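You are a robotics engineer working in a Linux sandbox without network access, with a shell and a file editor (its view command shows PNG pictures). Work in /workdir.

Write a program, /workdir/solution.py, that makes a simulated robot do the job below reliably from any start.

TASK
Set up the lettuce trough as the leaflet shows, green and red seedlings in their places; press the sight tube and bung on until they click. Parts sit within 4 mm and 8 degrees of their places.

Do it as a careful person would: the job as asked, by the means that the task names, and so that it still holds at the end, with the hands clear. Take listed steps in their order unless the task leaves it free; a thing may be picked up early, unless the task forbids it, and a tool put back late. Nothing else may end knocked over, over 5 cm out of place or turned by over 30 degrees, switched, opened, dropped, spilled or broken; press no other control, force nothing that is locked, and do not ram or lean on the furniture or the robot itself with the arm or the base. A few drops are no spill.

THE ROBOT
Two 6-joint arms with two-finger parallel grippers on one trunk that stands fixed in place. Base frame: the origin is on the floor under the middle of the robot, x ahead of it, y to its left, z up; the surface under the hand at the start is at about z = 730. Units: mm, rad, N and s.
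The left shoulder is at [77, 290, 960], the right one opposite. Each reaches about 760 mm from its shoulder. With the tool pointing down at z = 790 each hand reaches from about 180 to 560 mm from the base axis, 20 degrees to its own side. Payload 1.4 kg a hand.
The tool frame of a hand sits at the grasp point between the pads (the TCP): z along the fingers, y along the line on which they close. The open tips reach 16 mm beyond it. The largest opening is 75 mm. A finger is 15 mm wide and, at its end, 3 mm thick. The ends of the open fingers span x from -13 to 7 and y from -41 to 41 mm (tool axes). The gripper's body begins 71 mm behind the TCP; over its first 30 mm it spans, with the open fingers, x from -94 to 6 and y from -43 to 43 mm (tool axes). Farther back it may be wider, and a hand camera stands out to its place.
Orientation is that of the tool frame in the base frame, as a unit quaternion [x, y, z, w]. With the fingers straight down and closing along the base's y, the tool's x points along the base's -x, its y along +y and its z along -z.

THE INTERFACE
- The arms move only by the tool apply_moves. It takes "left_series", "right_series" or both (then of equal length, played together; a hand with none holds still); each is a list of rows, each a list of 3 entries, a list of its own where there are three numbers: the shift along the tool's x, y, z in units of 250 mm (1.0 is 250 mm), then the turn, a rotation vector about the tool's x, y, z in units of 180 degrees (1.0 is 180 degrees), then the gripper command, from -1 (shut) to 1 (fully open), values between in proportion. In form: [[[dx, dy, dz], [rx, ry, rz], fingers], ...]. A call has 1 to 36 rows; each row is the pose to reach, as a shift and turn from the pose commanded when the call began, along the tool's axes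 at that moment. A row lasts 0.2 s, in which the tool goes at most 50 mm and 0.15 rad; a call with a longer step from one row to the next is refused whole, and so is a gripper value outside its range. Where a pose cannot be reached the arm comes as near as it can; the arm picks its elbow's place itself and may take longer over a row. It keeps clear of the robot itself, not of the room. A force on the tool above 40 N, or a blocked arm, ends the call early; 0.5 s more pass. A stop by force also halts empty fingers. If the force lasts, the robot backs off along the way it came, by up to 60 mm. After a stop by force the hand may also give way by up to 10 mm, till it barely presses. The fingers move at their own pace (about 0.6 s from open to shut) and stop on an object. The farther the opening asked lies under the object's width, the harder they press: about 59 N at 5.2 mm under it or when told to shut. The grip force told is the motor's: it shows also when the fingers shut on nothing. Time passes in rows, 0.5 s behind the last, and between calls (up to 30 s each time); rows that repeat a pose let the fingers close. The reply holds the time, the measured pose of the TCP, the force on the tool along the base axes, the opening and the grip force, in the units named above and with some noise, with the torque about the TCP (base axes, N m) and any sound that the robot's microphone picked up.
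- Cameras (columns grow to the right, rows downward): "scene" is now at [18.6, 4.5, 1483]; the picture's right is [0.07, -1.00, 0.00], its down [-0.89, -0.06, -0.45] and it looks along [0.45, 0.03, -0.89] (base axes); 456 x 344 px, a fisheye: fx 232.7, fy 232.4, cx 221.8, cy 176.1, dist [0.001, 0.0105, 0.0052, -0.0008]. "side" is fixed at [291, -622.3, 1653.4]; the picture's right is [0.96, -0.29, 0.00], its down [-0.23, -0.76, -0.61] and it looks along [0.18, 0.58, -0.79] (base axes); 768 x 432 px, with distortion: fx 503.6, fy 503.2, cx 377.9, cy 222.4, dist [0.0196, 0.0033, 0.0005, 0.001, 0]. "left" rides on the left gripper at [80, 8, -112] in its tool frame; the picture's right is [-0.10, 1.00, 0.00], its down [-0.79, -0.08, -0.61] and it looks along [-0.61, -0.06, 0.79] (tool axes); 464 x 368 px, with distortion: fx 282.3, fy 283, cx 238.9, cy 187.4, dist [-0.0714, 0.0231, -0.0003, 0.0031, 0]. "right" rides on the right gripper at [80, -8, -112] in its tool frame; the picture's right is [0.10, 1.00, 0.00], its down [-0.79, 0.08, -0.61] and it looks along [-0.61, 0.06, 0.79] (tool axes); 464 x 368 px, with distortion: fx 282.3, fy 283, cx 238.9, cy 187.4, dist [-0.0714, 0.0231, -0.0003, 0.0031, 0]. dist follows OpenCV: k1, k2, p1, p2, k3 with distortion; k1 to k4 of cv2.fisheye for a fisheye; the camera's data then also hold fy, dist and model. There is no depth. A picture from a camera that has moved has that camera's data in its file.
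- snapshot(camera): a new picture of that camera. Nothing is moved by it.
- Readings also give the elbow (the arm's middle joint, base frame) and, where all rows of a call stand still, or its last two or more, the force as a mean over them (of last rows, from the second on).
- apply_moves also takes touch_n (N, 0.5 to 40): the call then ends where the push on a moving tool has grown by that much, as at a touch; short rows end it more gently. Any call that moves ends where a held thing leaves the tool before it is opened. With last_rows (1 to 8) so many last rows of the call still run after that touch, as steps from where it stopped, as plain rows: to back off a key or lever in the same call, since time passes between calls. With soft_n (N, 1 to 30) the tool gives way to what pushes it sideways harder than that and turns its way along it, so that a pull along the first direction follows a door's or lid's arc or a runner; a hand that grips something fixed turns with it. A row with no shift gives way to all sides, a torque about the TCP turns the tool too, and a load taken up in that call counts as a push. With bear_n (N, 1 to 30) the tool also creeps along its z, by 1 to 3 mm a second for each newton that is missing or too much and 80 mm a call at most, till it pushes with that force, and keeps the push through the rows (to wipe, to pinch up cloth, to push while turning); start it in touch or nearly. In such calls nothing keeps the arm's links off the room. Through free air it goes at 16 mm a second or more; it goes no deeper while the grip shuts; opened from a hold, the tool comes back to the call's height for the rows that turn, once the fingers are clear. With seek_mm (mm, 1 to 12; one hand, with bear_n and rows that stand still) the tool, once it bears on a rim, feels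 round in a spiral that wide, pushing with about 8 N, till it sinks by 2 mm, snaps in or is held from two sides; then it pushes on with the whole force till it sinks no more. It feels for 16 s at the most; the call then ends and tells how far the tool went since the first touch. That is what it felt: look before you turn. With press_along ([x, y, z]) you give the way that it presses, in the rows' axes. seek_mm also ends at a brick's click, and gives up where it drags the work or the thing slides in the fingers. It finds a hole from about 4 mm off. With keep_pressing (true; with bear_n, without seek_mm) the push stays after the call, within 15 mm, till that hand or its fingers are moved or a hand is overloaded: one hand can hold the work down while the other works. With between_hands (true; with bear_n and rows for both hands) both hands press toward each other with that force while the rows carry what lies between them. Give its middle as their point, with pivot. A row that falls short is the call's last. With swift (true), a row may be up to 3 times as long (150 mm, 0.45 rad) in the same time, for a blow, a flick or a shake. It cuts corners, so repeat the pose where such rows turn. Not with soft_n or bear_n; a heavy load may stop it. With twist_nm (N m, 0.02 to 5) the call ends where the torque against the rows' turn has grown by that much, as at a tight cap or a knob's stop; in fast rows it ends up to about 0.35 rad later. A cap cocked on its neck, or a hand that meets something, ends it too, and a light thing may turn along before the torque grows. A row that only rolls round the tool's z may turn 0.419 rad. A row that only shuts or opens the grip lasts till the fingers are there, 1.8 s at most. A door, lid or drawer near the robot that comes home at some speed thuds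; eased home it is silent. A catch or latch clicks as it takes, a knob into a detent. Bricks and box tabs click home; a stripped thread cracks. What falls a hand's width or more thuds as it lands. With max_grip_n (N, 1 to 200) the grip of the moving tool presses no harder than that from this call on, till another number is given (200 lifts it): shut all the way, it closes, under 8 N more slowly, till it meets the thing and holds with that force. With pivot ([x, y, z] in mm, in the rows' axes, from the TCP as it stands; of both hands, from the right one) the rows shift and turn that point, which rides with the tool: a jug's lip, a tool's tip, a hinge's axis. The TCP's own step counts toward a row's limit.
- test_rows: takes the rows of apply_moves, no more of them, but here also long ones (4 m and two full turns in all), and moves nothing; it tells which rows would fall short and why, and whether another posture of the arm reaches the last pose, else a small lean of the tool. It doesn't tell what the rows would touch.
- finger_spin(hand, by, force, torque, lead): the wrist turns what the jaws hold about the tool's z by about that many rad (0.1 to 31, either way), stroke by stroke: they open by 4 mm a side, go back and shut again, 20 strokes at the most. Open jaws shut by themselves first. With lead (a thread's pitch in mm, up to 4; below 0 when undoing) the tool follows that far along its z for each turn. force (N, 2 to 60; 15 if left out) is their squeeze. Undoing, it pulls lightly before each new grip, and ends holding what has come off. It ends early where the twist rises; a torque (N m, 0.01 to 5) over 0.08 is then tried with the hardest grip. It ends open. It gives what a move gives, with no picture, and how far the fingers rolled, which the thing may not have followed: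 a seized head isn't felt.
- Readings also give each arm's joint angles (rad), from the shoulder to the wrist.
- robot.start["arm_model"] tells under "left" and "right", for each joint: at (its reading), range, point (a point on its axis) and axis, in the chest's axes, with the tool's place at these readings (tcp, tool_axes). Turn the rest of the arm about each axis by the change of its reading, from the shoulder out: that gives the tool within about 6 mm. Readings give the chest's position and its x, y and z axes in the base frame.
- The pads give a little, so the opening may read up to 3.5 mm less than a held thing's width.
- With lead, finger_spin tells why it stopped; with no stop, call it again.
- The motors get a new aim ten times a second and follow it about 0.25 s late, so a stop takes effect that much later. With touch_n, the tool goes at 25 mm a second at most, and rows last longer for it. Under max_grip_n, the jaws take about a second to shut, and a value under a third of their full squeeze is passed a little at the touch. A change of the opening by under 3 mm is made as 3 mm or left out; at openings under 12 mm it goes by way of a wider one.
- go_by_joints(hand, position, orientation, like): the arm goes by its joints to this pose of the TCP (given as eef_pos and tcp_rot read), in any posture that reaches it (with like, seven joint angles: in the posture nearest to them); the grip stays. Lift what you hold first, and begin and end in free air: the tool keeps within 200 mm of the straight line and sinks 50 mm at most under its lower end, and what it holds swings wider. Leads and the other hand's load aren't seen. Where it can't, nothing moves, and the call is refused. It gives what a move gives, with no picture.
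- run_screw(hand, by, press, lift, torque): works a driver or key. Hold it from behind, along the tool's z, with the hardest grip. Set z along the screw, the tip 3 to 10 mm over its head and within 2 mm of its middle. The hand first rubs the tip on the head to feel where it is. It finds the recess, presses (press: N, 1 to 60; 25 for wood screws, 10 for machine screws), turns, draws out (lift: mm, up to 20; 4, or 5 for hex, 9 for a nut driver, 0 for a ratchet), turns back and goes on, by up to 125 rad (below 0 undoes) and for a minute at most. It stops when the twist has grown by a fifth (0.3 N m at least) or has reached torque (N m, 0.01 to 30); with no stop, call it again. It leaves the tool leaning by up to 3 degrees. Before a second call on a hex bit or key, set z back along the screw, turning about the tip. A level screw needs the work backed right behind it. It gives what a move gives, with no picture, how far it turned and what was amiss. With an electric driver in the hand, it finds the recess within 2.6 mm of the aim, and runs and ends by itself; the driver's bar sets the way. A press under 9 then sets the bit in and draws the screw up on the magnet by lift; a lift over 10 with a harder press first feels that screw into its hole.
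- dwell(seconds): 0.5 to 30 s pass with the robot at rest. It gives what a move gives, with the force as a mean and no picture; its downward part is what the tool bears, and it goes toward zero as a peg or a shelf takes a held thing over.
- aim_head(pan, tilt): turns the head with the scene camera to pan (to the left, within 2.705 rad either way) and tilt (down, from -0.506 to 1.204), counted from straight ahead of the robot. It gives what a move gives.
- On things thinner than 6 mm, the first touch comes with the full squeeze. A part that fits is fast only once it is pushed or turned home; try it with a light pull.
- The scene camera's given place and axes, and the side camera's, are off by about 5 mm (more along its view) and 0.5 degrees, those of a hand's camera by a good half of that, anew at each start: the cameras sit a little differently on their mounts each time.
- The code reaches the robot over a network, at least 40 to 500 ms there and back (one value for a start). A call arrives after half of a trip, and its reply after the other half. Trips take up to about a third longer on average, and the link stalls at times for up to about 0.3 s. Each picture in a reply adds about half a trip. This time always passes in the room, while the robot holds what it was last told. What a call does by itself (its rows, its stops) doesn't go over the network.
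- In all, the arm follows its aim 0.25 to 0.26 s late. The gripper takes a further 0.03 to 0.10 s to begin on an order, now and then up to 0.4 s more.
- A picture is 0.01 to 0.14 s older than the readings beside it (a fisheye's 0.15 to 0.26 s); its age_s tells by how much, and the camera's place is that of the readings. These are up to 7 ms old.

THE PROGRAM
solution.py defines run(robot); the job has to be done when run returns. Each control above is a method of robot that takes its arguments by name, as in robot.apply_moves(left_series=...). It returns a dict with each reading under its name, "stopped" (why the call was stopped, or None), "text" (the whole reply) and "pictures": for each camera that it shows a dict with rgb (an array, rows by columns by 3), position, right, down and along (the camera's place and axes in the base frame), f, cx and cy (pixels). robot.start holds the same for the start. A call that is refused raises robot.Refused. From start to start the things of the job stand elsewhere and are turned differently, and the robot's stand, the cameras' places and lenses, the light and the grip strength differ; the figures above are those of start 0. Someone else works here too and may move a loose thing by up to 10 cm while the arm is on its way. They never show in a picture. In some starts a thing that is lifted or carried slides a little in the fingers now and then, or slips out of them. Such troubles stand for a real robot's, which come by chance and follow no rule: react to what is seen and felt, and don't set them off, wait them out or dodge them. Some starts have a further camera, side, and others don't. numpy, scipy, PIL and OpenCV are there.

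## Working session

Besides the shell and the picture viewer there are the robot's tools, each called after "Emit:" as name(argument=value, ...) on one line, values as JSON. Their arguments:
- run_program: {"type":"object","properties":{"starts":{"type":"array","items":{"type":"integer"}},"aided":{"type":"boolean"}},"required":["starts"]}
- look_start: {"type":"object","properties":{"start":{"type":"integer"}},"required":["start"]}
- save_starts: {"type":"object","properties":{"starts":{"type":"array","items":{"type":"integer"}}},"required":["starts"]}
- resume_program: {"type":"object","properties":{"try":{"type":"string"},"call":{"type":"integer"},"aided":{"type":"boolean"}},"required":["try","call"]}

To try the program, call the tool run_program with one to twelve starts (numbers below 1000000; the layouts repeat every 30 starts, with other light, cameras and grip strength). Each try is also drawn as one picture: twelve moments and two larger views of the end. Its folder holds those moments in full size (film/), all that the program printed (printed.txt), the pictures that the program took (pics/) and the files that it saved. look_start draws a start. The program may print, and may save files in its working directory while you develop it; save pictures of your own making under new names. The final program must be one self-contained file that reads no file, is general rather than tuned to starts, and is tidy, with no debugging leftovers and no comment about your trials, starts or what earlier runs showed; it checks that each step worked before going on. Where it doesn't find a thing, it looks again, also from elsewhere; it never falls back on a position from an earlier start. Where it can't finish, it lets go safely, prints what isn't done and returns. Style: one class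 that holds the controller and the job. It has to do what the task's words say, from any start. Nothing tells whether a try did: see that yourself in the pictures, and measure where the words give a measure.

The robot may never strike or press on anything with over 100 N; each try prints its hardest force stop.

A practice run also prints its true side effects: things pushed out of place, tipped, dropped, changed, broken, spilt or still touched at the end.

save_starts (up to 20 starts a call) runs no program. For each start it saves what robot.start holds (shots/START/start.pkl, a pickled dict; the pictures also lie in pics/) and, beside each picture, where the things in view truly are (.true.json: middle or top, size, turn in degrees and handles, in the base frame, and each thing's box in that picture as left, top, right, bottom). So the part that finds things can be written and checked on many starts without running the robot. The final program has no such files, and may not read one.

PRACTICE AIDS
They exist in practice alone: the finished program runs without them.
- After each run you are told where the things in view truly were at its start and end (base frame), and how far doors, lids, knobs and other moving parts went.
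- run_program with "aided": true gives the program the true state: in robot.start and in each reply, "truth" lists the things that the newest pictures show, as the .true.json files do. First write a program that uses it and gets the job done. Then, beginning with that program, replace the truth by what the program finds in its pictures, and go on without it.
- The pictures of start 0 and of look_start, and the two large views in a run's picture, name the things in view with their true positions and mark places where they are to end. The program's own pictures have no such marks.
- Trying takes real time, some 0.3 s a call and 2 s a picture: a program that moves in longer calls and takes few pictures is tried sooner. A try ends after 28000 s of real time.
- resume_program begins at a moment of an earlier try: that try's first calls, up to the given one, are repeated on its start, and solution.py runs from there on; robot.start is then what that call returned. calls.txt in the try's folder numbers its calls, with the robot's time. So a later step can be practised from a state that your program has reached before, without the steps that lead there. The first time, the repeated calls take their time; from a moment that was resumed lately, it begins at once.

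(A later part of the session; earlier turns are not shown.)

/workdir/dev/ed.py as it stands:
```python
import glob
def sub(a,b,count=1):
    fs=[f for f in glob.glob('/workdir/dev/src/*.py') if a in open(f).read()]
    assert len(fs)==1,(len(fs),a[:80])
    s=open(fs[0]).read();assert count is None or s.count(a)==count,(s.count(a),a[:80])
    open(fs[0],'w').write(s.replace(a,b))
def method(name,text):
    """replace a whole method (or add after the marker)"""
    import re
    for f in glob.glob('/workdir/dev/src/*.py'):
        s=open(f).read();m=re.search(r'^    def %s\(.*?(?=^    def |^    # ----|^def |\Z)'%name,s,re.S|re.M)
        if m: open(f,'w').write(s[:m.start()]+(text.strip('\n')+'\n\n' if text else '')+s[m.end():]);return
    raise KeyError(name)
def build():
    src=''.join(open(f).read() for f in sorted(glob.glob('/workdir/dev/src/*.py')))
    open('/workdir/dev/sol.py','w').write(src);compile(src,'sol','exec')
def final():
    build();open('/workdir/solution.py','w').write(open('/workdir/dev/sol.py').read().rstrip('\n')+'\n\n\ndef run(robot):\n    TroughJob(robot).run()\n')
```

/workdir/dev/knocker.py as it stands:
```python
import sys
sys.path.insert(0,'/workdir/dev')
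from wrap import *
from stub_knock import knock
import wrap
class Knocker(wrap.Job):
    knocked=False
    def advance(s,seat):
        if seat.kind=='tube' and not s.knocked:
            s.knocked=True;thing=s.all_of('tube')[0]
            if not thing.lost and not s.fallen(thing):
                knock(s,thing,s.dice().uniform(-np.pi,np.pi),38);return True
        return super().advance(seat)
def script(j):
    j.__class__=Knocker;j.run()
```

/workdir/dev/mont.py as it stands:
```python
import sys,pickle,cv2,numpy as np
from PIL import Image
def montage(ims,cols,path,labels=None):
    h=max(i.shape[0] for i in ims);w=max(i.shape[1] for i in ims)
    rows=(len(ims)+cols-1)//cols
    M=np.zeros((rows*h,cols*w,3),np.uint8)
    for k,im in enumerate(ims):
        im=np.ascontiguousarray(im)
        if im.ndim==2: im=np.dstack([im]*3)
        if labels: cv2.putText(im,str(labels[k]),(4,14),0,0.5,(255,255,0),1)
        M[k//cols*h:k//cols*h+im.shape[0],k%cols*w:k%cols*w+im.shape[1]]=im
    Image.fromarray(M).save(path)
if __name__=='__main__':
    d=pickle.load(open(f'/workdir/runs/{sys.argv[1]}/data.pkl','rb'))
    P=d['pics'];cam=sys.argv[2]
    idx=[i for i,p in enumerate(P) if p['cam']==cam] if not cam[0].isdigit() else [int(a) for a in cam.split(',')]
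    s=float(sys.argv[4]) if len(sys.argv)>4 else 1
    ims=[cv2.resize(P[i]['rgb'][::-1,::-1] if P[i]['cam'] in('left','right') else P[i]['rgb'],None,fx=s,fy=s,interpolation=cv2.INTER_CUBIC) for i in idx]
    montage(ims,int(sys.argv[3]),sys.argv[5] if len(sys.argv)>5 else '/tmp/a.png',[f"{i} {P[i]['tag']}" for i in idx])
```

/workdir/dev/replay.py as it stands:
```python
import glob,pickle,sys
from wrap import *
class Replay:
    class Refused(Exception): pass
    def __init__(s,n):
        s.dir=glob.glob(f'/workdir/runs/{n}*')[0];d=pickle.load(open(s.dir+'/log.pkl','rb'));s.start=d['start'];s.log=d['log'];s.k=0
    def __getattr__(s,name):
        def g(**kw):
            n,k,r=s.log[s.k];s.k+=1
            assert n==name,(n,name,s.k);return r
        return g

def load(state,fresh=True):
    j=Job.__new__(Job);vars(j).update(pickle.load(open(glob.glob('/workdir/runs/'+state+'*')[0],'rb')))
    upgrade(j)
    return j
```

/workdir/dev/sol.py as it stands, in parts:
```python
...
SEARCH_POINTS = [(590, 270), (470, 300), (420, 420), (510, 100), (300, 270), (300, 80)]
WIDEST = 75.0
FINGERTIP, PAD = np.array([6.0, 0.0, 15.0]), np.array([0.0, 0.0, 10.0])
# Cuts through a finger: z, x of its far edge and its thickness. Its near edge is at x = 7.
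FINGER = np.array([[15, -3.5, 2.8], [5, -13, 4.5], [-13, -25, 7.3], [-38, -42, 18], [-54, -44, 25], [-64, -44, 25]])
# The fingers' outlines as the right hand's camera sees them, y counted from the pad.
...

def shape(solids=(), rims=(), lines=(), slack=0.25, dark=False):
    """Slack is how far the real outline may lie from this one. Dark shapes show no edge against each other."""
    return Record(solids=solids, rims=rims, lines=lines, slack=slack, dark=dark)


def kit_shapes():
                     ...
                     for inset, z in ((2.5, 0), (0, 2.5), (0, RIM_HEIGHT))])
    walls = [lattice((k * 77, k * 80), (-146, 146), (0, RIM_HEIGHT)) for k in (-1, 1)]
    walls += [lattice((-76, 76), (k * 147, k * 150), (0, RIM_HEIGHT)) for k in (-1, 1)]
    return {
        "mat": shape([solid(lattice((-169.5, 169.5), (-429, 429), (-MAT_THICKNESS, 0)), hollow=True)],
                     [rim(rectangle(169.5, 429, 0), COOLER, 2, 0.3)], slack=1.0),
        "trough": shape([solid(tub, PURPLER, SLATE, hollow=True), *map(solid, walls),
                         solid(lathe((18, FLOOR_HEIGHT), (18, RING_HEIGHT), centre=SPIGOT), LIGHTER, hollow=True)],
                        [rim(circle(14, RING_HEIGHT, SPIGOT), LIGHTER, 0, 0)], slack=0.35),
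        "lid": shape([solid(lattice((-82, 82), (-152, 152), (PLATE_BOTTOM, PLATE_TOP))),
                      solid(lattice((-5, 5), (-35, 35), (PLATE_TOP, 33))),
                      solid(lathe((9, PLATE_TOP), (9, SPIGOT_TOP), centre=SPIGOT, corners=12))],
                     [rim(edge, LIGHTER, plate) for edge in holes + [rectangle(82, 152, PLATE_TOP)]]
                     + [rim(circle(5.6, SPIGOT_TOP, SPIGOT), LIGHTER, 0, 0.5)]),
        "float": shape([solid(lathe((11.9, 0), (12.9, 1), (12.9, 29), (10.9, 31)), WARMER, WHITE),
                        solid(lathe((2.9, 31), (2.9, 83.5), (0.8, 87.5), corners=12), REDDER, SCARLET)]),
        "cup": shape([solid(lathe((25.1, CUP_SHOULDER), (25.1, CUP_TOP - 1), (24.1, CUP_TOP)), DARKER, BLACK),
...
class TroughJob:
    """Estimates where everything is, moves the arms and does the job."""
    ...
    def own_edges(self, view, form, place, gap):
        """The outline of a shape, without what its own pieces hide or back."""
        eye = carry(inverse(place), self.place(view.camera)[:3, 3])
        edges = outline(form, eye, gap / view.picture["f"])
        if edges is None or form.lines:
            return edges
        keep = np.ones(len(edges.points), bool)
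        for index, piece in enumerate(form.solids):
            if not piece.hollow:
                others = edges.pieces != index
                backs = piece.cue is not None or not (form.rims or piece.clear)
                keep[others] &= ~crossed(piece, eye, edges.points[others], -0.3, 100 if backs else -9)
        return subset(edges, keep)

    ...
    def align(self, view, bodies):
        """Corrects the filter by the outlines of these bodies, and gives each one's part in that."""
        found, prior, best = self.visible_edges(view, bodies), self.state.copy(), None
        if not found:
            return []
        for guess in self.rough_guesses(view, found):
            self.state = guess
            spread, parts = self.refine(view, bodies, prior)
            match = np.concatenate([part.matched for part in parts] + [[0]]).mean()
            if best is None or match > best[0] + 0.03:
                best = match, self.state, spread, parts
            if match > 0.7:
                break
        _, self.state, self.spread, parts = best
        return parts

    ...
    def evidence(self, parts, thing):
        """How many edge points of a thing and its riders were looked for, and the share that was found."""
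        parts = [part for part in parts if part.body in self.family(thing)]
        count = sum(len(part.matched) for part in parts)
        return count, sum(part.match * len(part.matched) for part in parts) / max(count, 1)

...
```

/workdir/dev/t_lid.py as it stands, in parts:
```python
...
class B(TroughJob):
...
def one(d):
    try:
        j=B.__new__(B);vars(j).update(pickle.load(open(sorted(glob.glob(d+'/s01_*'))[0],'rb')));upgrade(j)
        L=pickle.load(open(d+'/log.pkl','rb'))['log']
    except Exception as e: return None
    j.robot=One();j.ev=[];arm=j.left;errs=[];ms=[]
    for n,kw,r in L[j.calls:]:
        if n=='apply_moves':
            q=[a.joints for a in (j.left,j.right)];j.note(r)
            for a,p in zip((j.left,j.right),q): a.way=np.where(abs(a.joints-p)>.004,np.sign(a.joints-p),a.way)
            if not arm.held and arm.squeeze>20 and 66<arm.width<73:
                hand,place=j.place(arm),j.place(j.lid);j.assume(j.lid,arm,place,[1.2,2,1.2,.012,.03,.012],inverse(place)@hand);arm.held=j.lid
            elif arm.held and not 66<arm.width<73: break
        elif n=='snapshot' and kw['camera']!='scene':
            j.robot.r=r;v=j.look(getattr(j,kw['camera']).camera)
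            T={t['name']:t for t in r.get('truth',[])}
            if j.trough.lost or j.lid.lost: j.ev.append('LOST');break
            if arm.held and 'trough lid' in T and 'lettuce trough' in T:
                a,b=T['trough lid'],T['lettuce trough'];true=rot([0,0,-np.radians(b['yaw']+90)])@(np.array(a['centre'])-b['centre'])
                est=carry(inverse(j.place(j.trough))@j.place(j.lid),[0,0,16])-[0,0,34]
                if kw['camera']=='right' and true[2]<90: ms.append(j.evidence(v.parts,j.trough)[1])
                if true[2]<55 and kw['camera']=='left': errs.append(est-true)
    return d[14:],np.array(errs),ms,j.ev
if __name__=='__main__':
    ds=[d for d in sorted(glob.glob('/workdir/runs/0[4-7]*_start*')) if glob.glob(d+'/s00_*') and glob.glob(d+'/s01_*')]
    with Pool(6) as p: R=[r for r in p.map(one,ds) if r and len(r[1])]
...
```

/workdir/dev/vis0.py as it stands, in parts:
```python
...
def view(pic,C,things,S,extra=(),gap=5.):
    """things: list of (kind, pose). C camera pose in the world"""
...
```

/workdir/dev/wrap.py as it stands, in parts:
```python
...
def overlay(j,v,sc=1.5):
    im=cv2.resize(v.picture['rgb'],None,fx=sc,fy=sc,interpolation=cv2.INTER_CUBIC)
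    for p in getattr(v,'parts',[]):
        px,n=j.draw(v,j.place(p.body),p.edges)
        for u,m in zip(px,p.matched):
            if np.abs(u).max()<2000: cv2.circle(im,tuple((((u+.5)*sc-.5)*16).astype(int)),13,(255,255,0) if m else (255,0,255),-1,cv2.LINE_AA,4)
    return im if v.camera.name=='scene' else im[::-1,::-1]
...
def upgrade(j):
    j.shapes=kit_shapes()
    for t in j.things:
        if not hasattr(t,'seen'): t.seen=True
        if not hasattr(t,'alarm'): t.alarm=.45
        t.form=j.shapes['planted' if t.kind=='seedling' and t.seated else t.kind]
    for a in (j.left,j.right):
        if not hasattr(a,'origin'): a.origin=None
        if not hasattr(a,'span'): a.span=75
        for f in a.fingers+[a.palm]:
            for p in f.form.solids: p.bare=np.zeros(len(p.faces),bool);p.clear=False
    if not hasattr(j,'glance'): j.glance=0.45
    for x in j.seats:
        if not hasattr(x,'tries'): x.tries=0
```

```bash
cd /workdir/dev; python3 - <<'E'
s=open('wrap.py').read()
s=s.replace("        if not hasattr(a,'span'): a.span=75\n","        if not hasattr(a,'span'): a.span=75\n        if not hasattr(a,'sighted'): a.sighted=True\n")
open('wrap.py','w').write(s)
s=open('t_lid.py').read()
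s=s.replace("runs/0[4-7]*_start*","runs/0[5-7]*_start*").replace("Pool(6)","Pool(2)")
open('t_lid.py','w').write(s)
E
python3 -c "from ed import *;build()"; export OMP_NUM_THREADS=1 OPENBLAS_NUM_THREADS=1; time python3 t_lid.py > /tmp/lid_base.txt 2>&1; cut -c1-190 /tmp/lid_base.txt
```

```text
050_start24 1.8,-0.1 6.5,0.5 6.2,0.5 -0.2,-0.1 7.0,0.6 6.9,0.1 7.0,0.5 0.6,-0.4 8.2,-0.0 6.3,0.5 7.1,0.2 7.1,-0.4 7.4,-0.6 7.1,-0.3 8.1,0.1 7.8,0.2 7.7,0.6 5.8,0.5 | m 0.72 0.65 0.62 0.62 0.
050_start28 1.7,-0.5 1.6,1.0 | m 0.77 0.72 1.00 0.95 0.95 0.94 1.00 1.00 0.82 1.00 1.00 1.00 1.00 1.00 0.82 1.00 1.00 0.92 0.82 0.95 1.00 0.82 0.95 1.00 | R0.32x R0.32>0.60(-5.5)
050_start29 1.3,2.1 8.2,4.1 7.1,4.8 | m 0.69 0.59 0.63 0.63 0.73 0.71 | R0.10>1.00(+0.9) R0.51>0.73(-7.3) R0.08x R0.00x
050_start30 1.1,0.8 3.8,1.2 0.8,0.4 | m 0.67 0.60 0.61 0.60 0.63 0.73 0.63 0.61 0.53 0.63 | R0.54>0.73(-2.1) R0.53x R0.33x
050_start32 0.0,0.3 -0.9,-0.2 -0.8,0.0 | m 0.70 0.64 1.00 0.90 0.85 0.95 0.90 0.95 0.93 0.79 |
050_start33 1.7,-0.3 | m 0.71 | R0.48>1.00(-0.2)
051_start28 0.7,1.1 1.7,0.5 0.2,0.7 | m 0.76 0.66 0.68 0.72 0.70 0.70 0.72 0.74 0.72 0.71 0.55 0.61 |
051_start31 1.4,1.5 9.8,0.7 3.8,-2.1 | m 0.74 0.85 0.84 0.81 0.81 0.82 0.77 0.64 0.74 0.72 | R0.28>0.85(-6.8) R0.33>0.71(+6.4) R0.46>0.84(-6.7) R0.39>0.89(+8.4) R0.48>0.81(-8.1) R0.44>0.71(+
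051_start33 1.1,-0.3 0.4,-1.2 -0.5,0.7 | m 0.71 0.65 0.70 0.65 0.60 0.65 0.55 0.56 |
052_start34 0.8,-0.7 -0.1,0.1 0.2,-0.8 | m 0.71 0.68 0.64 0.70 0.70 0.56 0.55 | R0.55x
052_start35 1.5,0.6 7.1,-1.2 7.3,-1.1 | m 0.77 0.72 0.68 0.63 0.64 0.74 0.76 | R0.16>0.67(+0.7) R0.53>0.74(-7.2)
052_start36 1.3,0.7 0.3,0.0 7.6,4.2 | m 0.76 0.71 0.62 0.65 0.68 0.68 0.53 0.67 | R0.53x R0.49>0.67(-6.9) R0.00x
052_start37 1.9,0.8 0.6,0.7 0.8,0.7 | m 0.69 0.71 0.67 0.68 0.57 0.59 |
052_start39 1.8,-1.2 1.4,-0.0 -0.1,0.2 | m 0.75 0.63 0.64 0.66 0.56 0.56 |
052_start40 0.3,-0.4 0.9,0.3 0.7,0.5 | m 0.74 0.72 0.68 0.74 0.67 0.69 0.58 0.55 |
052_start41 0.7,0.3 6.9,-0.7 | m 0.68 0.67 0.61 0.66 0.65 0.63 0.74 | R0.55>0.74(-6.3)
052_start42 0.8,-0.3 4.1,1.3 2.8,1.2 | m 0.66 0.62 0.59 0.56 0.69 0.61 0.50 | R0.40>0.61(-3.3) R0.50x
052_start43 0.2,0.5 0.3,-0.8 0.1,0.9 | m 0.69 0.72 0.63 0.66 0.65 0.68 0.67 0.55 0.57 |
052_start44 0.1,0.5 2.7,0.7 0.7,0.8 | m 0.65 0.55 0.70 0.64 0.69 0.58 0.64 | R0.54>0.70(-2.0)
052_start45 -1.2,-2.2 4.2,-0.3 3.1,1.1 4.0,0.4 0.9,-1.2 | m 0.68 0.66 0.63 0.61 0.58 0.61 0.54 0.53 0.55 0.71 0.60 0.61 0.64 0.62 | R0.16>0.70(-0.8) R0.54>0.69(-0.3) R0.54x R0.53x R0.55x R0.
053_start34 -0.3,-0.7 0.7,-0.4 0.1,0.3 | m 0.69 0.66 0.72 0.72 0.70 0.67 0.58 0.54 | R0.54x
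053_start36 -0.4,-1.4 4.4,1.6 3.8,1.5 | m 0.71 0.69 0.69 0.69 0.62 0.60 0.57 0.58 | R0.17>0.88(-1.4) R0.44>0.73(-0.6) R0.26>0.66(-4.5)
053_start38 1.1,0.5 5.8,3.7 | m 0.67 0.68 0.65 0.59 0.62 | R0.54x R0.46>0.62(-5.5)
053_start45 -0.6,-2.2 3.2,0.3 1.6,0.1 | m 0.67 0.71 0.63 0.61 0.64 0.66 0.62 0.63 0.70 | R0.55>0.71(-1.8) R0.53>0.70(-1.9)
057_start46 1.6,0.8 8.1,0.4 0.8,0.1 | m 0.74 0.75 0.68 0.74 0.81 | R0.00>0.95(+1.2) R0.49>0.74(-7.1) R0.15x
057_start47 -0.6,-0.5 1.3,-0.4 | m 0.80 0.75 0.71 0.72 0.69 0.69 0.57 | R0.00>1.00(+1.3) R0.00>1.00(+1.1)
057_start48 0.9,-0.2 1.4,-0.0 1.7,0.2 | m 0.74 0.74 0.65 0.60 0.62 |
057_start49 0.8,0.2 8.2,0.5 3.7,-1.1 | m 0.66 0.61 0.58 0.63 0.63 0.68 0.69 | R0.09>0.77(+1.3) R0.49>0.68(-7.4) R0.00x
057_start50 -0.3,0.4 3.7,0.4 1.5,-0.1 | m 0.66 0.55 0.50 0.71 0.58 | R0.00>0.97(+2.1) R0.55x R0.30x R0.50x R0.48x R0.45>0.71(-3.8) R0.00x
057_start51 0.5,0.4 1.0,0.2 | m 0.71 0.68 0.62 |
057_start52 0.9,0.0 8.0,-0.5 3.3,-0.4 | m 0.75 0.69 0.67 0.66 0.62 0.62 0.64 0.71 0.83 | R0.52>0.71(-7.1)
057_start53 1.2,-0.1 0.3,0.4 0.3,0.2 | m 0.66 0.71 0.58 0.56 |
066_start50 1.0,-1.4 1.5,-0.2 0.9,-0.1 0.4,-1.0 | m 0.48 0.58 0.54 0.57 0.59 | R0.33x HEAD R0.21x HEAD R0.30x HEAD R0.00>1.00(-3.3) R0.47x R0.48x R0.37x R0.40x
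068_start2017 0.2,0.9 7.6,3.9 2.3,0.6 | m 0.66 0.56 0.56 0.56 0.55 0.56 0.60 0.67 0.68 | R0.43>0.60(-6.8) R0.49>0.67(-0.7)
068_start2021 1.4,-0.3 7.9,1.2 3.7,0.1 | m 0.70 0.70 0.69 0.69 0.69 0.68 0.85 0.86 | R0.52>0.68(-6.6)
068_start2030 0.5,-0.2 2.9,-0.3 1.6,0.1 | m 0.70 0.66 0.66 0.63 0.66 0.73 0.68 0.64 | R0.00>0.92(+1.1) R0.15>0.95(-1.4) R0.17>0.93(+1.9) R0.20>0.91(-2.1) R0.34x R0.46>0.73(-4.0)
runs 36 rms [3.91, 1.14, 0.69] mean [2.67, 0.26, 0.32] max [9.8 4.8 1.8] >2.5: 20 match pct [0.43, 0.55, 0.61, 0.66] refits 119
real	2m17.430s
user	4m15.873s
sys	0m4.397s
```

```bash
cd /workdir/dev; cat ov.py; grep -n "STEP 1" -A40 /workdir/runs/057_start52*/trace.txt | cut -c1-230 | head -60
```

```text
import sys,glob,numpy as np
from PIL import Image
from mont import montage
run=glob.glob(f'/workdir/runs/{sys.argv[1]}*')[0]
fs=sorted(glob.glob(run+'/ov/*.jpg'));a=sys.argv[2]
if '-' in a: lo,hi=map(int,a.split('-'));fs=[f for f in fs if lo<=int(f[-7:-4])<=hi]
else: fs=[f for f in fs if int(f[-7:-4]) in list(map(int,a.split(',')))]
fs=fs[:12];cols=2 if len(fs)<=4 else 3 if len(fs)<=9 else 4;sc={2:1,3:.8,4:.62}[cols]
ims=[Image.open(f) for f in fs];ims=[np.array(i.resize((int(i.width*sc),int(i.height*sc)),Image.LANCZOS)) for i in ims]
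montage(ims,cols,'/tmp/a.png',[f[-7:-4] for f in fs])
64:#35 t88 ==== STEP 1 lid None [ 0.   0.  61.5]
65-MARK s01_035 call 35
66-#35 t88 PLAN lid [668.7  43.7 732.9] yaw 1 tilt 44 room 15 real 125
67-#36 t92 travel right [ 430.3 -132.1  900.9] off [-0.7  2.2  0.1] w 74.8
68-#37 t99 travel left [662.6  43.6 824.9] off [-0.2 -0.8  1.4] w 75.0
69-#38 t99 look right jump [-0.3 -0.2  1.5] 0.1 trou112:0.69 cup4:0.75 fing52:0.75 fing66:0.97  | lid true [174.   1.  16.] tilt 0 err [ 0.6 -1.1  0.5] lean 0.0
70-#39 t99 look left jump [ 2.1 -0.1  1.7] 0.5 fing62:1.00 fing68:0.97  | lid true [174.   1.  16.] tilt 0 err [ 0.6 -1.1  0.5] lean 0.0
71-#40 t103 settle left off [-2.2  1.  -6.5] ang 0.7 lag [[-8, -24, -15, -12, -12, -11], [8, 24, 11, 15, 14, 12]]
72-#41 t103 look right jump [ 0.6  0.1 -0.2] 0.1 trou111:0.72 cup4:0.75 fing52:0.69 fing66:0.97  | lid true [174.   1.  16.] tilt 0 err [ 0.6 -1.1  0.5] lean 0.0
73-#42 t103 look left jump [ 1.7 -0.8  1.5] 0.1 fing62:1.00 fing68:0.97  | lid true [174.   1.  16.] tilt 0 err [ 0.6 -1.1  0.5] lean 0.0
74-#43 t107 slide left off [1.4 0.3 2.8] F [-0.2, -0.2, 0.1] w 75.0
75-#44 t107 look right jump [ 0.6  0.2 -0.2] 0.1 trou110:0.68 fing52:0.75 fing66:0.97  | lid true [174.   1.  16.] tilt 0 err [ 0.6 -1.1  0.5] lean 0.0
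76-#45 t107 look left jump [ 1.3  0.2 -0.1] 0.1   | lid true [174.   1.  16.] tilt 0 err [ 0.6 -1.1  0.5] lean 0.0
77-#46 t110 fingers (0, 200) w 69.5 f 59.0
78-#47 t113 slide left off [ 0.8 -1.2 -4.8] F [3.0, -1.5, -2.8] w 69.5
79-#48 t113 look right jump [ 0.6  0.2 -0.3] 0.1 trou108:0.69 lid53:0.93 cup4:0.75 fing52:0.73 fing66:0.97  | lid true [174.  -1.  40.] tilt 0 err [ 0.6 -0.3  0.6] lean 0.4
80-#49 t113 look left jump [1.7 0.3 0.5] 0.2 lid77:0.97  | lid true [174.  -1.  40.] tilt 0 err [ 1.1  0.1 -0.2] lean 0.2
81-#50 t120 travel left [490.5  39.9 868.5] off [0.2 0.5 1.6] w 69.5
82-#51 t120 look right jump [0.8 0.1 0.5] 0.1 trou83:0.65 lid163:0.99 fing35:0.86 fing66:0.98  | lid true [ -1.9   7.  114. ] tilt 1 err [ 0.4 -1.   1.5] lean 0.3
83-#52 t120 look left jump [ 1.4 -0.1  0.2] 0.1 lid182:0.91  | lid true [ -1.9   7.  114. ] tilt 1 err [ 1.5 -1.2  1.6] lean 0.4
84-#52 t120 misfit lid [-0.2  5.9 37.6] lean 0.4 yaw 0.3
85-#53 t124 settle left off [ 2.8 -1.2  3.7] ang 0.9 lag [[-8, -24, -15, -13, -14, -11], [8, 25, 14, 15, 14, 12]]
86-#54 t124 look right jump [ 0.8  0.2 -0.2] 0.1 trou83:0.62 lid153:0.99 fing36:0.81 fing66:0.98  | lid true [  3.   -0.1 115. ] tilt 1 err [ 0.4 -0.8  1.1] lean 1.0
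87-#55 t124 look left jump [ 1.4 -0.4  0.1] 0.1 lid182:0.98  | lid true [  3.   -0.1 115. ] tilt 1 err [ 1.8 -1.1  1.4] lean 1.1
88-#55 t124 misfit lid [ 5.2 -1.2 38.4] lean 1.1 yaw 0.3
89-#56 t128 settle left off [ 2.4 -1.4  4. ] ang 0.6 lag [[-8, -24, -15, -13, -14, -11], [8, 25, 15, 15, 14, 12]]
90-#57 t128 look right jump [ 0.8  0.1 -0.4] 0.1 trou84:0.62 lid153:1.00 fing36:0.83 fing66:0.98  | lid true [  2.  -1. 115.] tilt 1 err [ 0.5 -0.1  0.9] lean 0.6
91-#58 t128 look left jump [ 1.1 -0.2  0.3] 0.1 lid182:0.98  | lid true [  2.  -1. 115.] tilt 1 err [ 1.5 -0.4  1.2] lean 0.6
92-#58 t128 misfit lid [ 3.7 -1.4 38.2] lean 0.6 yaw 0.0
93-#59 t132 settle left off [1.9 0.2 1.4] ang 0.7 lag [[-8, -24, -15, -12, -15, -11], [8, 25, 15, 15, 14, 12]]
94-#60 t132 look right jump [ 0.8  0.2 -0.3] 0.1 trou83:0.58 lid158:0.98 fing35:0.83 fing66:0.98  | lid true [  2.  -0. 112.] tilt 1 err [-0.1 -0.1  1.3] lean 0.6
95-#61 t132 look left jump [ 1.4 -0.3  0.1] 0.1 lid182:0.93  | lid true [  2.  -0. 112.] tilt 1 err [ 1.3 -0.3  1.5] lean 0.6
96-#61 t132 misfit lid [ 3.4 -0.4 35.5] lean 0.6 yaw 0.3
97-#62 t136 settle left off [ 2.6 -0.   3.1] ang 0.6 lag [[-8, -24, -15, -12, -15, -11], [8, 25, 15, 15, 14, 12]]
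98-#63 t136 look right jump [ 0.8  0.1 -0.4] 0.1 trou84:0.56 lid153:0.99 fing36:0.81 fing66:0.98  | lid true [  3.   -0.1 114. ] tilt 1 err [-0.1 -0.   1.2] lean 0.5
99-#64 t136 look left jump [ 1.1 -0.2 -0. ] 0.1 lid182:0.98  | lid true [  3.   -0.1 114. ] tilt 1 err [ 1.  -0.2  1.3] lean 0.6
100-#64 t136 misfit lid [ 4.2 -0.3 37.3] lean 0.6 yaw 0.3
101-#65 t140 settle left off [ 1.  -1.8  2.4] ang 0.4 lag [[-8, -24, -15, -12, -16, -11], [8, 25, 16, 15, 14, 12]]
102-#66 t140 look right jump [ 0.9  0.  -0.4] 0.1 trou84:0.62 floa14:0.79 lid155:0.99 fing35:0.77 fing66:0.98  | lid true [  1.  -1. 113.] tilt 0 err [ 0.3 -0.3  1.4] lean 0.3
103-#67 t140 look left jump [1.5 0.1 0.2] 0.1 lid182:0.92  | lid true [  1.  -1. 113.] tilt 0 err [ 1.7 -0.1  1.4] lean 0.3
104-#67 t140 misfit lid [ 2.8 -1.1 36.4] lean 0.3 yaw 0.0
--
294:#195 t423 ==== STEP 10 seedling green [-44. 108. -21.]
295-MARK s10_195 call 195
296-#195 t423 PLAN seedling [ 558.1 -269.2  737.5] yaw 4 tilt 35 room 22 real 549
297-#196 t430 travel right [ 554.4 -269.4  845.3] off [-2.6  0.8 -0.2] w 56.4
298-#197 t430 look right jump [0.4 0.3 0.3] 0.2   | seedling true [  56.1 -312.1   38. ] tilt 0 err [2.6 0.9 0.5] lean 0.0
299-#198 t434 settle right off [-0.6 -0.2  0.6] ang 0.1 lag [[-8, -27, -18, -20, -12, -10], [7, 23, 11, 18, 13, 10]]
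300-#199 t434 look right jump [ 0.9  0.7 -0.6] 0.2 seed14:0.79  | seedling true [  56.1 -312.1   38. ] tilt 0 err [2.6 0.9 0.5] lean 0.0
301-#200 t436 fingers (32.8,) w 32.5 f 0.1
302-   # 201 TEXT ['stopped in row 2 (right hand): the held thing left the tool; the commanded pose is now the measured one']
303-#201 t437 fingers (30.0,) w 30.1 f 4.0
304-#202 t440 slide right off [-0.8 -0.  -1.1] F [-0.2, -0.3, -0.4] w 30.1
305-#203 t440 look right jump [ 0.9 -0.4 -0.2] 0.2 seed38:1.00  | seedling true [  55.2 -311.1   68. ] tilt 0 err [ 3.1  0.2 -0.4] lean 0.9
306-#204 t448 travel right [439.4 145.1 881.6] off [-1.5 -0.3  2.1] w 30.1
307-#205 t448 look right jump [ 1.4 -0.6 -0.2] 0.2 seed25:1.00  | seedling true [-43.3 106.6 135. ] tilt 1 err [-0.5  0.6 -0.9] lean 0.3
308-#205 t448 misfit seedling [ 0.9 -2.  55.5] lean 0.2 
309-#206 t451 slide right off [0.7 0.1 2.8] F [-0.2, 0.1, 0.0] w 30.1
310-#207 t451 look right jump [ 1.   0.1 -0.3] 0.1 trou21:0.57 seed4:1.00  | seedling true [-43.2 109.6  97. ] tilt 1 err [-0.1  0.3 -0.9] lean 0.1
311-#207 t451 misfit seedling [ 1.5  1.  17.5] lean 0.2 
```

```bash
cd /workdir/dev; sed -n 105,135p /workdir/runs/057_start52*/trace.txt | cut -c1-230; python3 ov.py 057_start52 38,60,69,72
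```

```text
#68 t144 slide left off [ 1.3 -1.3  5. ] F [-2.7, 1.6, 1.6] w 69.5
#69 t144 look right jump [ 0.6 -0.3 -0.5] 0.2 lid193:0.97 fing36:0.83 fing66:0.98 trou72:0.76 floa5:0.00  | lid true [ 1. -1. 82.] tilt 0 err [ 7.7 -0.3  1.4] lean 0.1
#70 t144 look left jump [ 1.3  0.1 -0. ] 0.1 floa9:0.00 lid174:0.98  | lid true [ 2. -1. 82.] tilt 0 err [ 8.  -0.5  1.4] lean 0.1
#70 t144 misfit lid [10.1 -1.5  5.4] lean 0.1 yaw 0.2
#71 t154 rubbed
#72 t154 look right jump [ 0.6 -0.5 -0.4] 0.2 floa4:0.00 lid199:0.98 fing33:0.73 fing66:0.98  | lid true [-1.  1. 78.] tilt 0 err [3.  0.5 1.4] lean 0.2
#73 t154 look left jump [ 0.6  0.1 -0.4] 0.3 lid174:0.99  | lid true [-1.  1. 78.] tilt 0 err [ 3.3 -0.4  0.9] lean 0.2
#73 t154 misfit lid [2.4 0.7 0.9] lean 0.2 yaw 0.2
#74 t157 fingers (75.0, 200) w 75.0 f 0.1
#75 t159 slide left off [-1.2  0.8 -3.7] F [-0.4, 0.2, -0.8] w 75.0
#76 t159 look right jump [ 0.7  0.  -0.2] 0.2 trou73:0.70 fing34:0.82 fing66:0.98  | lid true [-1.  1. 77.] tilt 0 err [ 0.6 -0.1  1.1] lean 0.0
#77 t159 look left jump [1.3 0.2 0.8] 0.3 fing62:0.94 fing68:1.00  | lid true [-1.  1. 77.] tilt 0 err [0.8 0.1 1.1] lean 0.1
#77 t159 misfit lid [-0.2  1.1  0.1] lean 0.1 yaw 0.0
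#77 t159 ==== END 1 OK
#77 t159 ==== STEP 2 cup None [ 44. -48. -23.]
MARK s02_077 call 77
#77 t159 PLAN cup [465.4 274.  736. ] yaw 20 tilt 29 room 14 real 237
#78 t166 travel right [ 260. -450.  976.] off [-1.2  0.1  2.4] w 74.8
#79 t171 travel left [463.5 273.3 816. ] off [-3.2  1.2 -3.8] w 75.0
#80 t171 look left jump [ 2.2 -1.  -0.9] 0.3 trou40:0.75 fing29:0.97 fing68:1.00  | cup true [-15.8 234.7  22. ] tilt 0 err [-1.6  0.2  0.5] lean 0.0
#81 t175 settle left off [-3.3  1.5 -3.3] ang 0.8 lag [[-8, -25, -17, -13, -16, -11], [8, 24, 16, 16, 15, 12]]
#82 t175 look left jump [ 1.3 -0.1  0.6] 0.2 trou42:0.52 mat17:0.76 fing25:0.96 fing68:1.00  | cup true [-15.8 234.7  22. ] tilt 0 err [-1.7  0.   0.5] lean 0.0
#83 t179 fingers (0, 10) w 46.9 f 8.7
#84 t181 slide left off [ 0.1 -0.  -0.8] F [-1.4, -0.3, 0.4] w 46.9
#85 t181 look left jump [ 0.9  0.2 -0. ] 0.1 trou42:0.74 cup24:0.79 cup40:0.96  | cup true [-15.8 234.7  52. ] tilt 0 err [-1.3  0.2 -0.6] lean 2.8
#86 t188 travel left [532.   -3.7 863.3] off [-2.8  0.4 -4.8] w 46.9
#87 t188 look left jump [0.  0.7 0.7] 0.3 cup56:0.73  | cup true [ 39.4 -45.4 101. ] tilt 4 err [ 1.8  1.  -0. ] lean 1.8
#87 t188 misfit cup [-3.2  2.9 40.4] lean 1.8 
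#88 t192 settle left off [-1.6  0.8 -0.1] ang 0.1 lag [[-8, -26, -16, -14, -16, -11], [8, 25, 15, 16, 15, 12]]
#89 t192 look left jump [0.7 0.1 0.3] 0.2 cup57:0.82  | cup true [ 42.4 -45.5 101. ] tilt 2 err [ 1.7  0.4 -0.1] lean 0.4
#89 t192 misfit cup [ 0.2  2.  40.2] lean 0.4 
```

View /tmp/a.png

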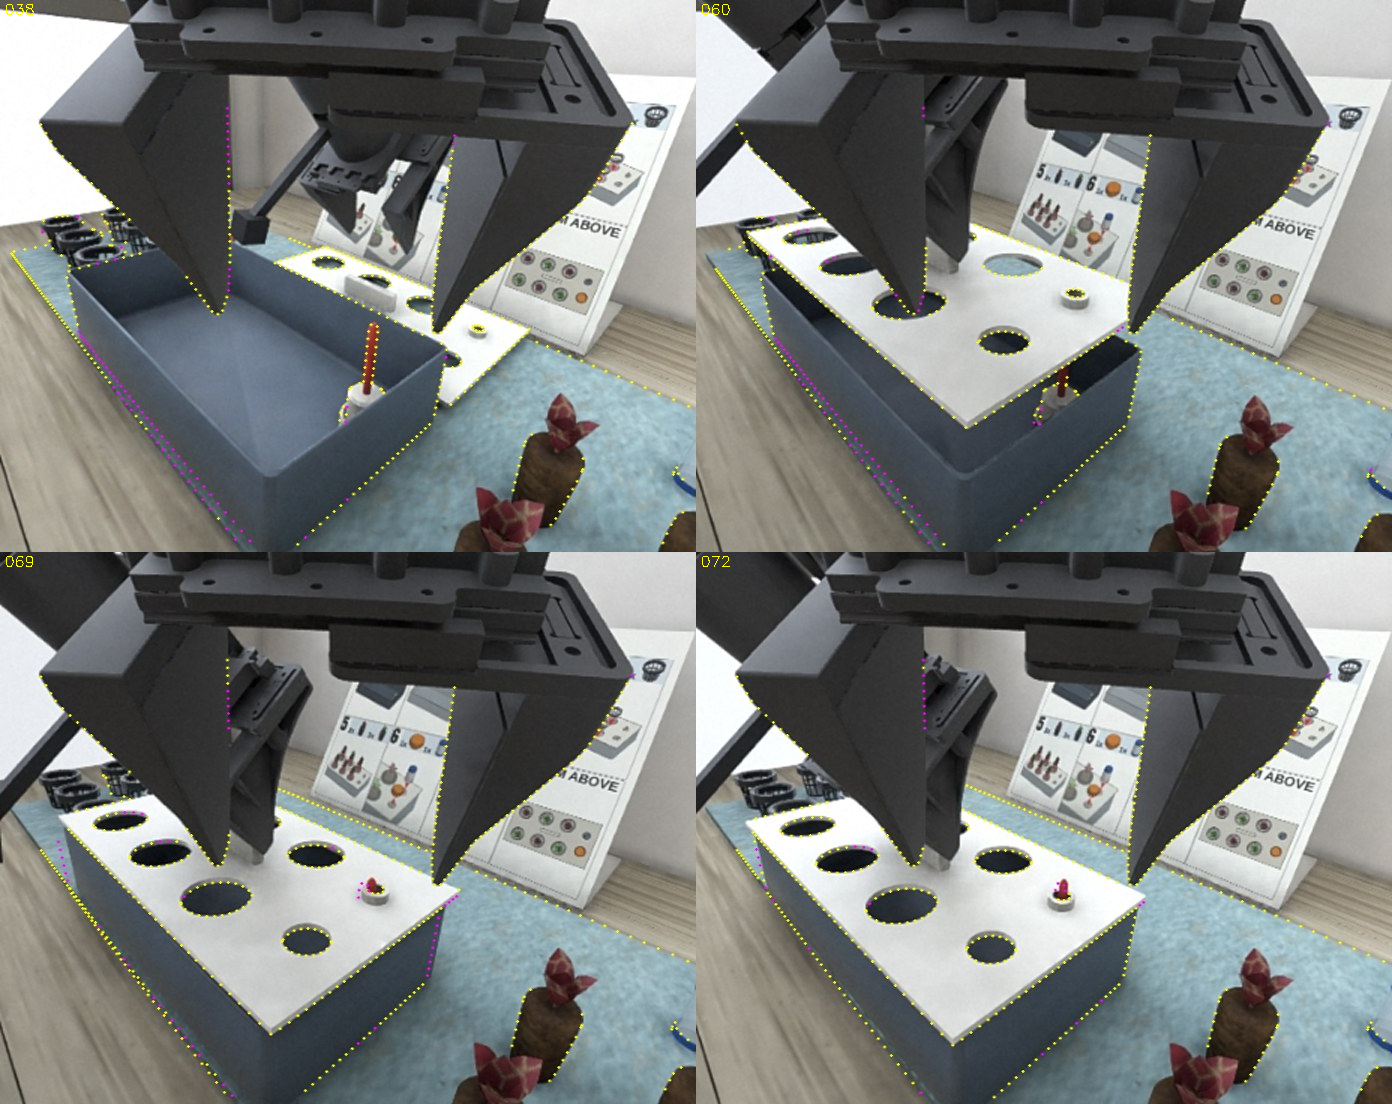

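```bash
cd /workdir/dev; cp -r src bak/src_067; python3 - <<'E'
from ed import *
sub('''def shape(solids=(), rims=(), lines=(), slack=0.25, dark=False):
    """Slack is how far the real outline may lie from this one. Dark shapes show no edge against each other."""
    return Record(solids=solids, rims=rims, lines=lines, slack=slack, dark=dark)''',
'''def shape(solids=(), rims=(), lines=(), slack=0.25, dark=False, shaded=False):
    """Slack is how far the real outline may lie from this one. Dark shapes show no edge against each other.

    The foot of a shaded shape lies in its own shadow and counts little.
    """
    return Record(solids=solids, rims=rims, lines=lines, slack=slack, dark=dark, shaded=shaded)''')
sub("LIGHTER, 0, 0)], slack=0.35),","LIGHTER, 0, 0)], slack=0.35, shaded=True),")
sub('''        if edges is None or form.lines:
            return edges
''','''        if edges is None or form.lines:
            return edges
        if form.shaded:
            edges.weights[edges.points[:, 2] < 3] *= FOOT
''')
sub('''            match = np.concatenate([part.matched for part in parts] + [[0]]).mean()
''','''            match = np.concatenate([np.full(len(part.matched), part.match) for part in parts] + [[0]]).mean()
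''')
sub("WIDEST = 75.0\n","WIDEST = 75.0\nimport os\nFOOT = float(os.environ.get('FOOT', 0.3))\n")
build()
s=open('wrap.py').read()
s=s.replace("        for f in a.fingers+[a.palm]:\n","        for f in a.fingers+[a.palm]:\n            f.form.shaded=False\n")
open('wrap.py','w').write(s)
s=open('t_lid.py').read()
s=s.replace("for n,kw,r in L[j.calls:]:","end=min([int(f[-7:-4]) for f in glob.glob(d+'/s02_*')]+[j.calls+60])\n    for n,kw,r in L[j.calls:end]:")
open('t_lid.py','w').write(s)
E
export OMP_NUM_THREADS=1 OPENBLAS_NUM_THREADS=1; time FOOT=0.3 python3 t_lid.py > /tmp/lid_03.txt 2>&1; cut -c1-170 /tmp/lid_03.txt;  FOOT=0.15 python3 t_lid.py -q 2>&1 | cut -c1-170
```

```text
050_start24 1.9,-0.2 0.9,0.1 0.5,0.1 0.0,-0.1 0.8,0.3 0.9,-0.2 1.1,0.2 | m 0.80 0.72 0.70 0.70 0.71 0.48 0.48 0.69 0.71 0.47 0.48 0.70 0.49 0.51 0.70 | R0.00>1.00(+1.9) R
050_start28 1.7,-0.5 | m 0.86 0.84 1.00 0.90 0.95 0.94 0.94 0.92 0.82 1.00 1.00 | R0.36x R0.38>0.60(-5.6)
050_start29 1.2,1.8 0.8,-0.2 0.3,0.6 | m 0.76 0.70 0.71 0.71 0.60 0.55 | R0.13>1.00(+0.9)
050_start30 1.1,0.8 1.8,0.8 -1.2,-0.0 | m 0.75 0.72 0.71 0.70 0.71 0.67 0.70 0.70 0.51 0.57 | R0.51x R0.31x
050_start32 0.0,0.3 -0.7,-0.2 -0.7,0.0 | m 0.76 0.75 1.00 0.90 0.85 0.95 0.90 1.00 0.93 0.71 |
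050_start33 1.7,-0.3 | m 0.80 |
051_start28 0.7,1.0 | m 0.87 0.76 0.81 0.82 0.82 0.81 0.85 0.86 0.85 0.84 |
051_start31 1.5,1.5 2.1,-0.1 0.5,-0.2 | m 0.84 0.71 0.67 0.59 0.62 0.63 0.67 0.82 0.68 0.71 | R0.46>0.71(-3.9) R0.35>0.72(+6.3) R0.47>0.67(-7.2) R0.50>0.68(+7.2) R0.54x
051_start33 1.6,-0.2 0.4,-1.2 -0.5,0.8 | m 0.81 0.74 0.83 0.75 0.67 0.76 0.68 0.68 |
052_start34 0.8,-0.7 -0.1,0.1 0.2,-0.8 | m 0.79 0.81 0.77 0.83 0.81 0.67 0.68 |
052_start35 1.4,0.5 0.9,0.2 1.3,-0.1 | m 0.86 0.85 0.79 0.72 0.79 0.67 0.64 | R0.12>0.67(+0.7)
052_start36 1.3,0.7 0.3,-0.1 0.8,-0.1 | m 0.86 0.84 0.80 0.79 0.80 0.83 0.66 0.61 |
052_start37 1.9,0.7 0.6,0.7 0.7,0.8 | m 0.77 0.86 0.78 0.82 0.70 0.73 |
052_start39 1.8,-1.2 1.4,0.0 -0.1,0.2 | m 0.84 0.68 0.73 0.80 0.69 0.68 |
052_start40 0.3,-0.5 0.9,0.4 0.7,0.5 | m 0.81 0.83 0.84 0.85 0.75 0.78 0.70 0.68 |
052_start41 0.7,0.2 1.1,0.5 | m 0.78 0.81 0.71 0.79 0.79 0.74 0.68 |
052_start42 0.8,-0.4 1.2,0.6 0.2,0.5 | m 0.77 0.75 0.68 0.63 0.80 0.50 0.49 | R0.50x R0.49x
052_start43 0.2,0.5 0.3,-0.7 0.1,0.9 | m 0.77 0.85 0.73 0.75 0.75 0.77 0.77 0.68 0.69 |
052_start44 0.1,0.5 4.0,1.4 1.0,0.8 | m 0.74 0.59 0.70 0.57 0.65 0.73 0.66 | R0.43>0.73(-3.7)
052_start45 -0.8,-2.6 4.7,1.4 3.5,2.5 4.5,1.5 1.3,-0.3 | m 0.78 0.77 0.74 0.74 0.71 0.68 0.62 0.56 0.63 0.71 0.62 0.60 0.73 0.56 | R0.16>0.67(-0.8) R0.48>0.71(-4.2)
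053_start34 -0.3,-0.7 0.6,-0.4 0.1,0.3 | m 0.76 0.74 0.84 0.83 0.83 0.82 0.70 0.65 |
053_start36 -0.4,-1.3 1.4,0.9 0.8,0.7 | m 0.79 0.78 0.80 0.76 0.81 0.77 0.67 0.68 | R0.17>0.88(-1.4) R0.47>0.76(-0.5) R0.32>0.67(-4.5)
053_start38 1.1,0.5 -0.0,-0.2 | m 0.74 0.76 0.74 0.67 0.51 | R0.54x R0.51x
053_start45 -0.6,-2.2 3.8,0.9 1.4,0.8 | m 0.76 0.61 0.63 0.58 0.67 0.62 0.57 0.67 0.64 | R0.49>0.67(-2.9)
057_start46 1.6,0.9 1.0,0.0 0.2,0.1 | m 0.83 0.86 0.76 0.62 0.81 | R0.00>0.95(+1.2) R0.42x R0.37>0.81(-6.1)
057_start47 -0.6,-0.4 1.4,-0.4 | m 0.91 0.86 0.85 0.85 0.83 0.82 0.68 | R0.00>1.00(+1.3) R0.00>1.00(+1.1)
057_start48 0.9,-0.3 1.4,-0.0 1.6,0.2 | m 0.82 0.87 0.76 0.73 0.74 |
057_start49 0.8,0.1 0.6,0.2 -2.3,0.9 | m 0.73 0.68 0.73 0.73 0.73 0.53 0.41 | R0.09>0.77(+1.3) R0.53x R0.41x HEAD
057_start50 -0.3,0.5 -0.3,-0.2 -2.5,-0.7 | m 0.74 0.57 0.59 0.50 0.54 | R0.00>0.97(+2.1) R0.30x R0.48x R0.50x R0.54x
057_start51 0.5,0.4 0.9,0.2 | m 0.78 0.76 0.77 |
057_start52 0.9,-0.0 0.7,-0.6 3.8,1.7 | m 0.85 0.83 0.81 0.82 0.73 0.72 0.79 0.66 0.74 | R0.33>0.74(-6.7)
057_start53 1.2,-0.1 0.4,0.4 0.3,0.1 | m 0.72 0.84 0.71 0.68 |
066_start50 1.4,-1.0 1.9,-0.8 1.4,-0.7 0.9,-0.5 | m 0.47 0.55 0.54 0.54 0.52 | R0.25>0.64(-4.1) R0.53x R0.51x R0.47x R0.35x R0.54x R0.40x R0.54x R0.52x
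068_start2017 0.2,0.8 0.5,0.7 1.4,0.7 | m 0.76 0.65 0.70 0.68 0.68 0.68 0.48 0.75 0.74 | R0.48x R0.17>0.75(-5.6)
068_start2021 1.4,-0.3 1.2,1.0 1.6,0.0 | m 0.78 0.84 0.83 0.83 0.82 0.66 0.78 0.87 | R0.24>0.78(-3.7)
068_start2030 0.5,-0.0 0.3,-1.0 | m 0.79 0.78 0.75 0.76 0.78 0.52 0.56 | R0.09>0.92(+1.1) R0.23>0.92(-1.4) R0.19>0.91(+2.0) R0.17>0.91(-2.0) R0.30x R0.52x
runs 36 rms [1.42, 0.77, 0.71] mean [0.86, 0.14, 0.34] max [4.7 2.6 1.9] >2.5: 4 match pct [0.41, 0.52, 0.68, 0.74] refits 67
052_start44 0.1,0.5 4.1,1.6 1.0,0.9 | m 0.76 0.60 0.76 0.59 0.70 0.67 0.66 | R0.49>0.67(-3.8)
052_start45 -0.9,-2.6 4.8,1.5 3.6,2.5 4.3,1.4 1.3,-0.3 | m 0.82 0.82 0.78 0.78 0.75 0.71 0.65 0.58 0.67 0.67 0.59 0.64 0.75 0.55 | R0.16>0.70(-0.8) R0.51>0.67(-4.3)
runs 36 rms [1.32, 0.74, 0.69] mean [0.82, 0.1, 0.32] max [4.8 2.6 1.9] >2.5: 2 match pct [0.45, 0.54, 0.73, 0.79] refits 60
real	1m58.995s
user	3m43.815s
sys	0m4.213s
```

```bash
cd /workdir/dev; cat > t_lid2.py <<'E'
import t_lid
from t_lid import *
from mont import montage
ims=[];names=[]
def crop(j,v):
    im=overlay(j,v,2.5);return np.ascontiguousarray(im[300:920,0:900])
def refit(s,view,thing,needed):
    e=s.evidence(view.parts,thing);a=crop(s,view) if thing is s.trough else None
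    r=TroughJob.refit(s,view,thing,needed)
    if r and thing is s.trough and view.camera.name=='right':
        ims.extend([a,crop(s,view)]);names.extend(['%.2f'%e[1],'%.2f'%s.evidence(view.parts,thing)[1]])
    return r
B.refit=refit
for n in sys.argv[1:]: print(one(glob.glob('/workdir/runs/'+n+'*')[0])[1].tolist())
montage(ims[:4],2,'/tmp/a.png',names[:4])
E
FOOT=0.15 python3 t_lid2.py 052_start44 052_start45 | cut -c1-300
```

```text
[[0.10812662883742519, 0.4908893233143695, 0.013557980634701039], [4.134332661516808, 1.6275232898621357, 0.3293794637140337], [1.0110109140025867, 0.9062165210083127, 0.28507151465340996]]
[[-0.8529138193603956, -2.593388782722279, 0.3085126945259873], [4.778470304929836, 1.4967681901459127, 0.2568388493649678], [3.5641138969265813, 2.5108561940662564, 0.21621933900799206], [4.285761821203828, 1.3929378671616766, -0.007818363787777116], [1.3334886293323769, -0.2868020002424799, 0.3160
```

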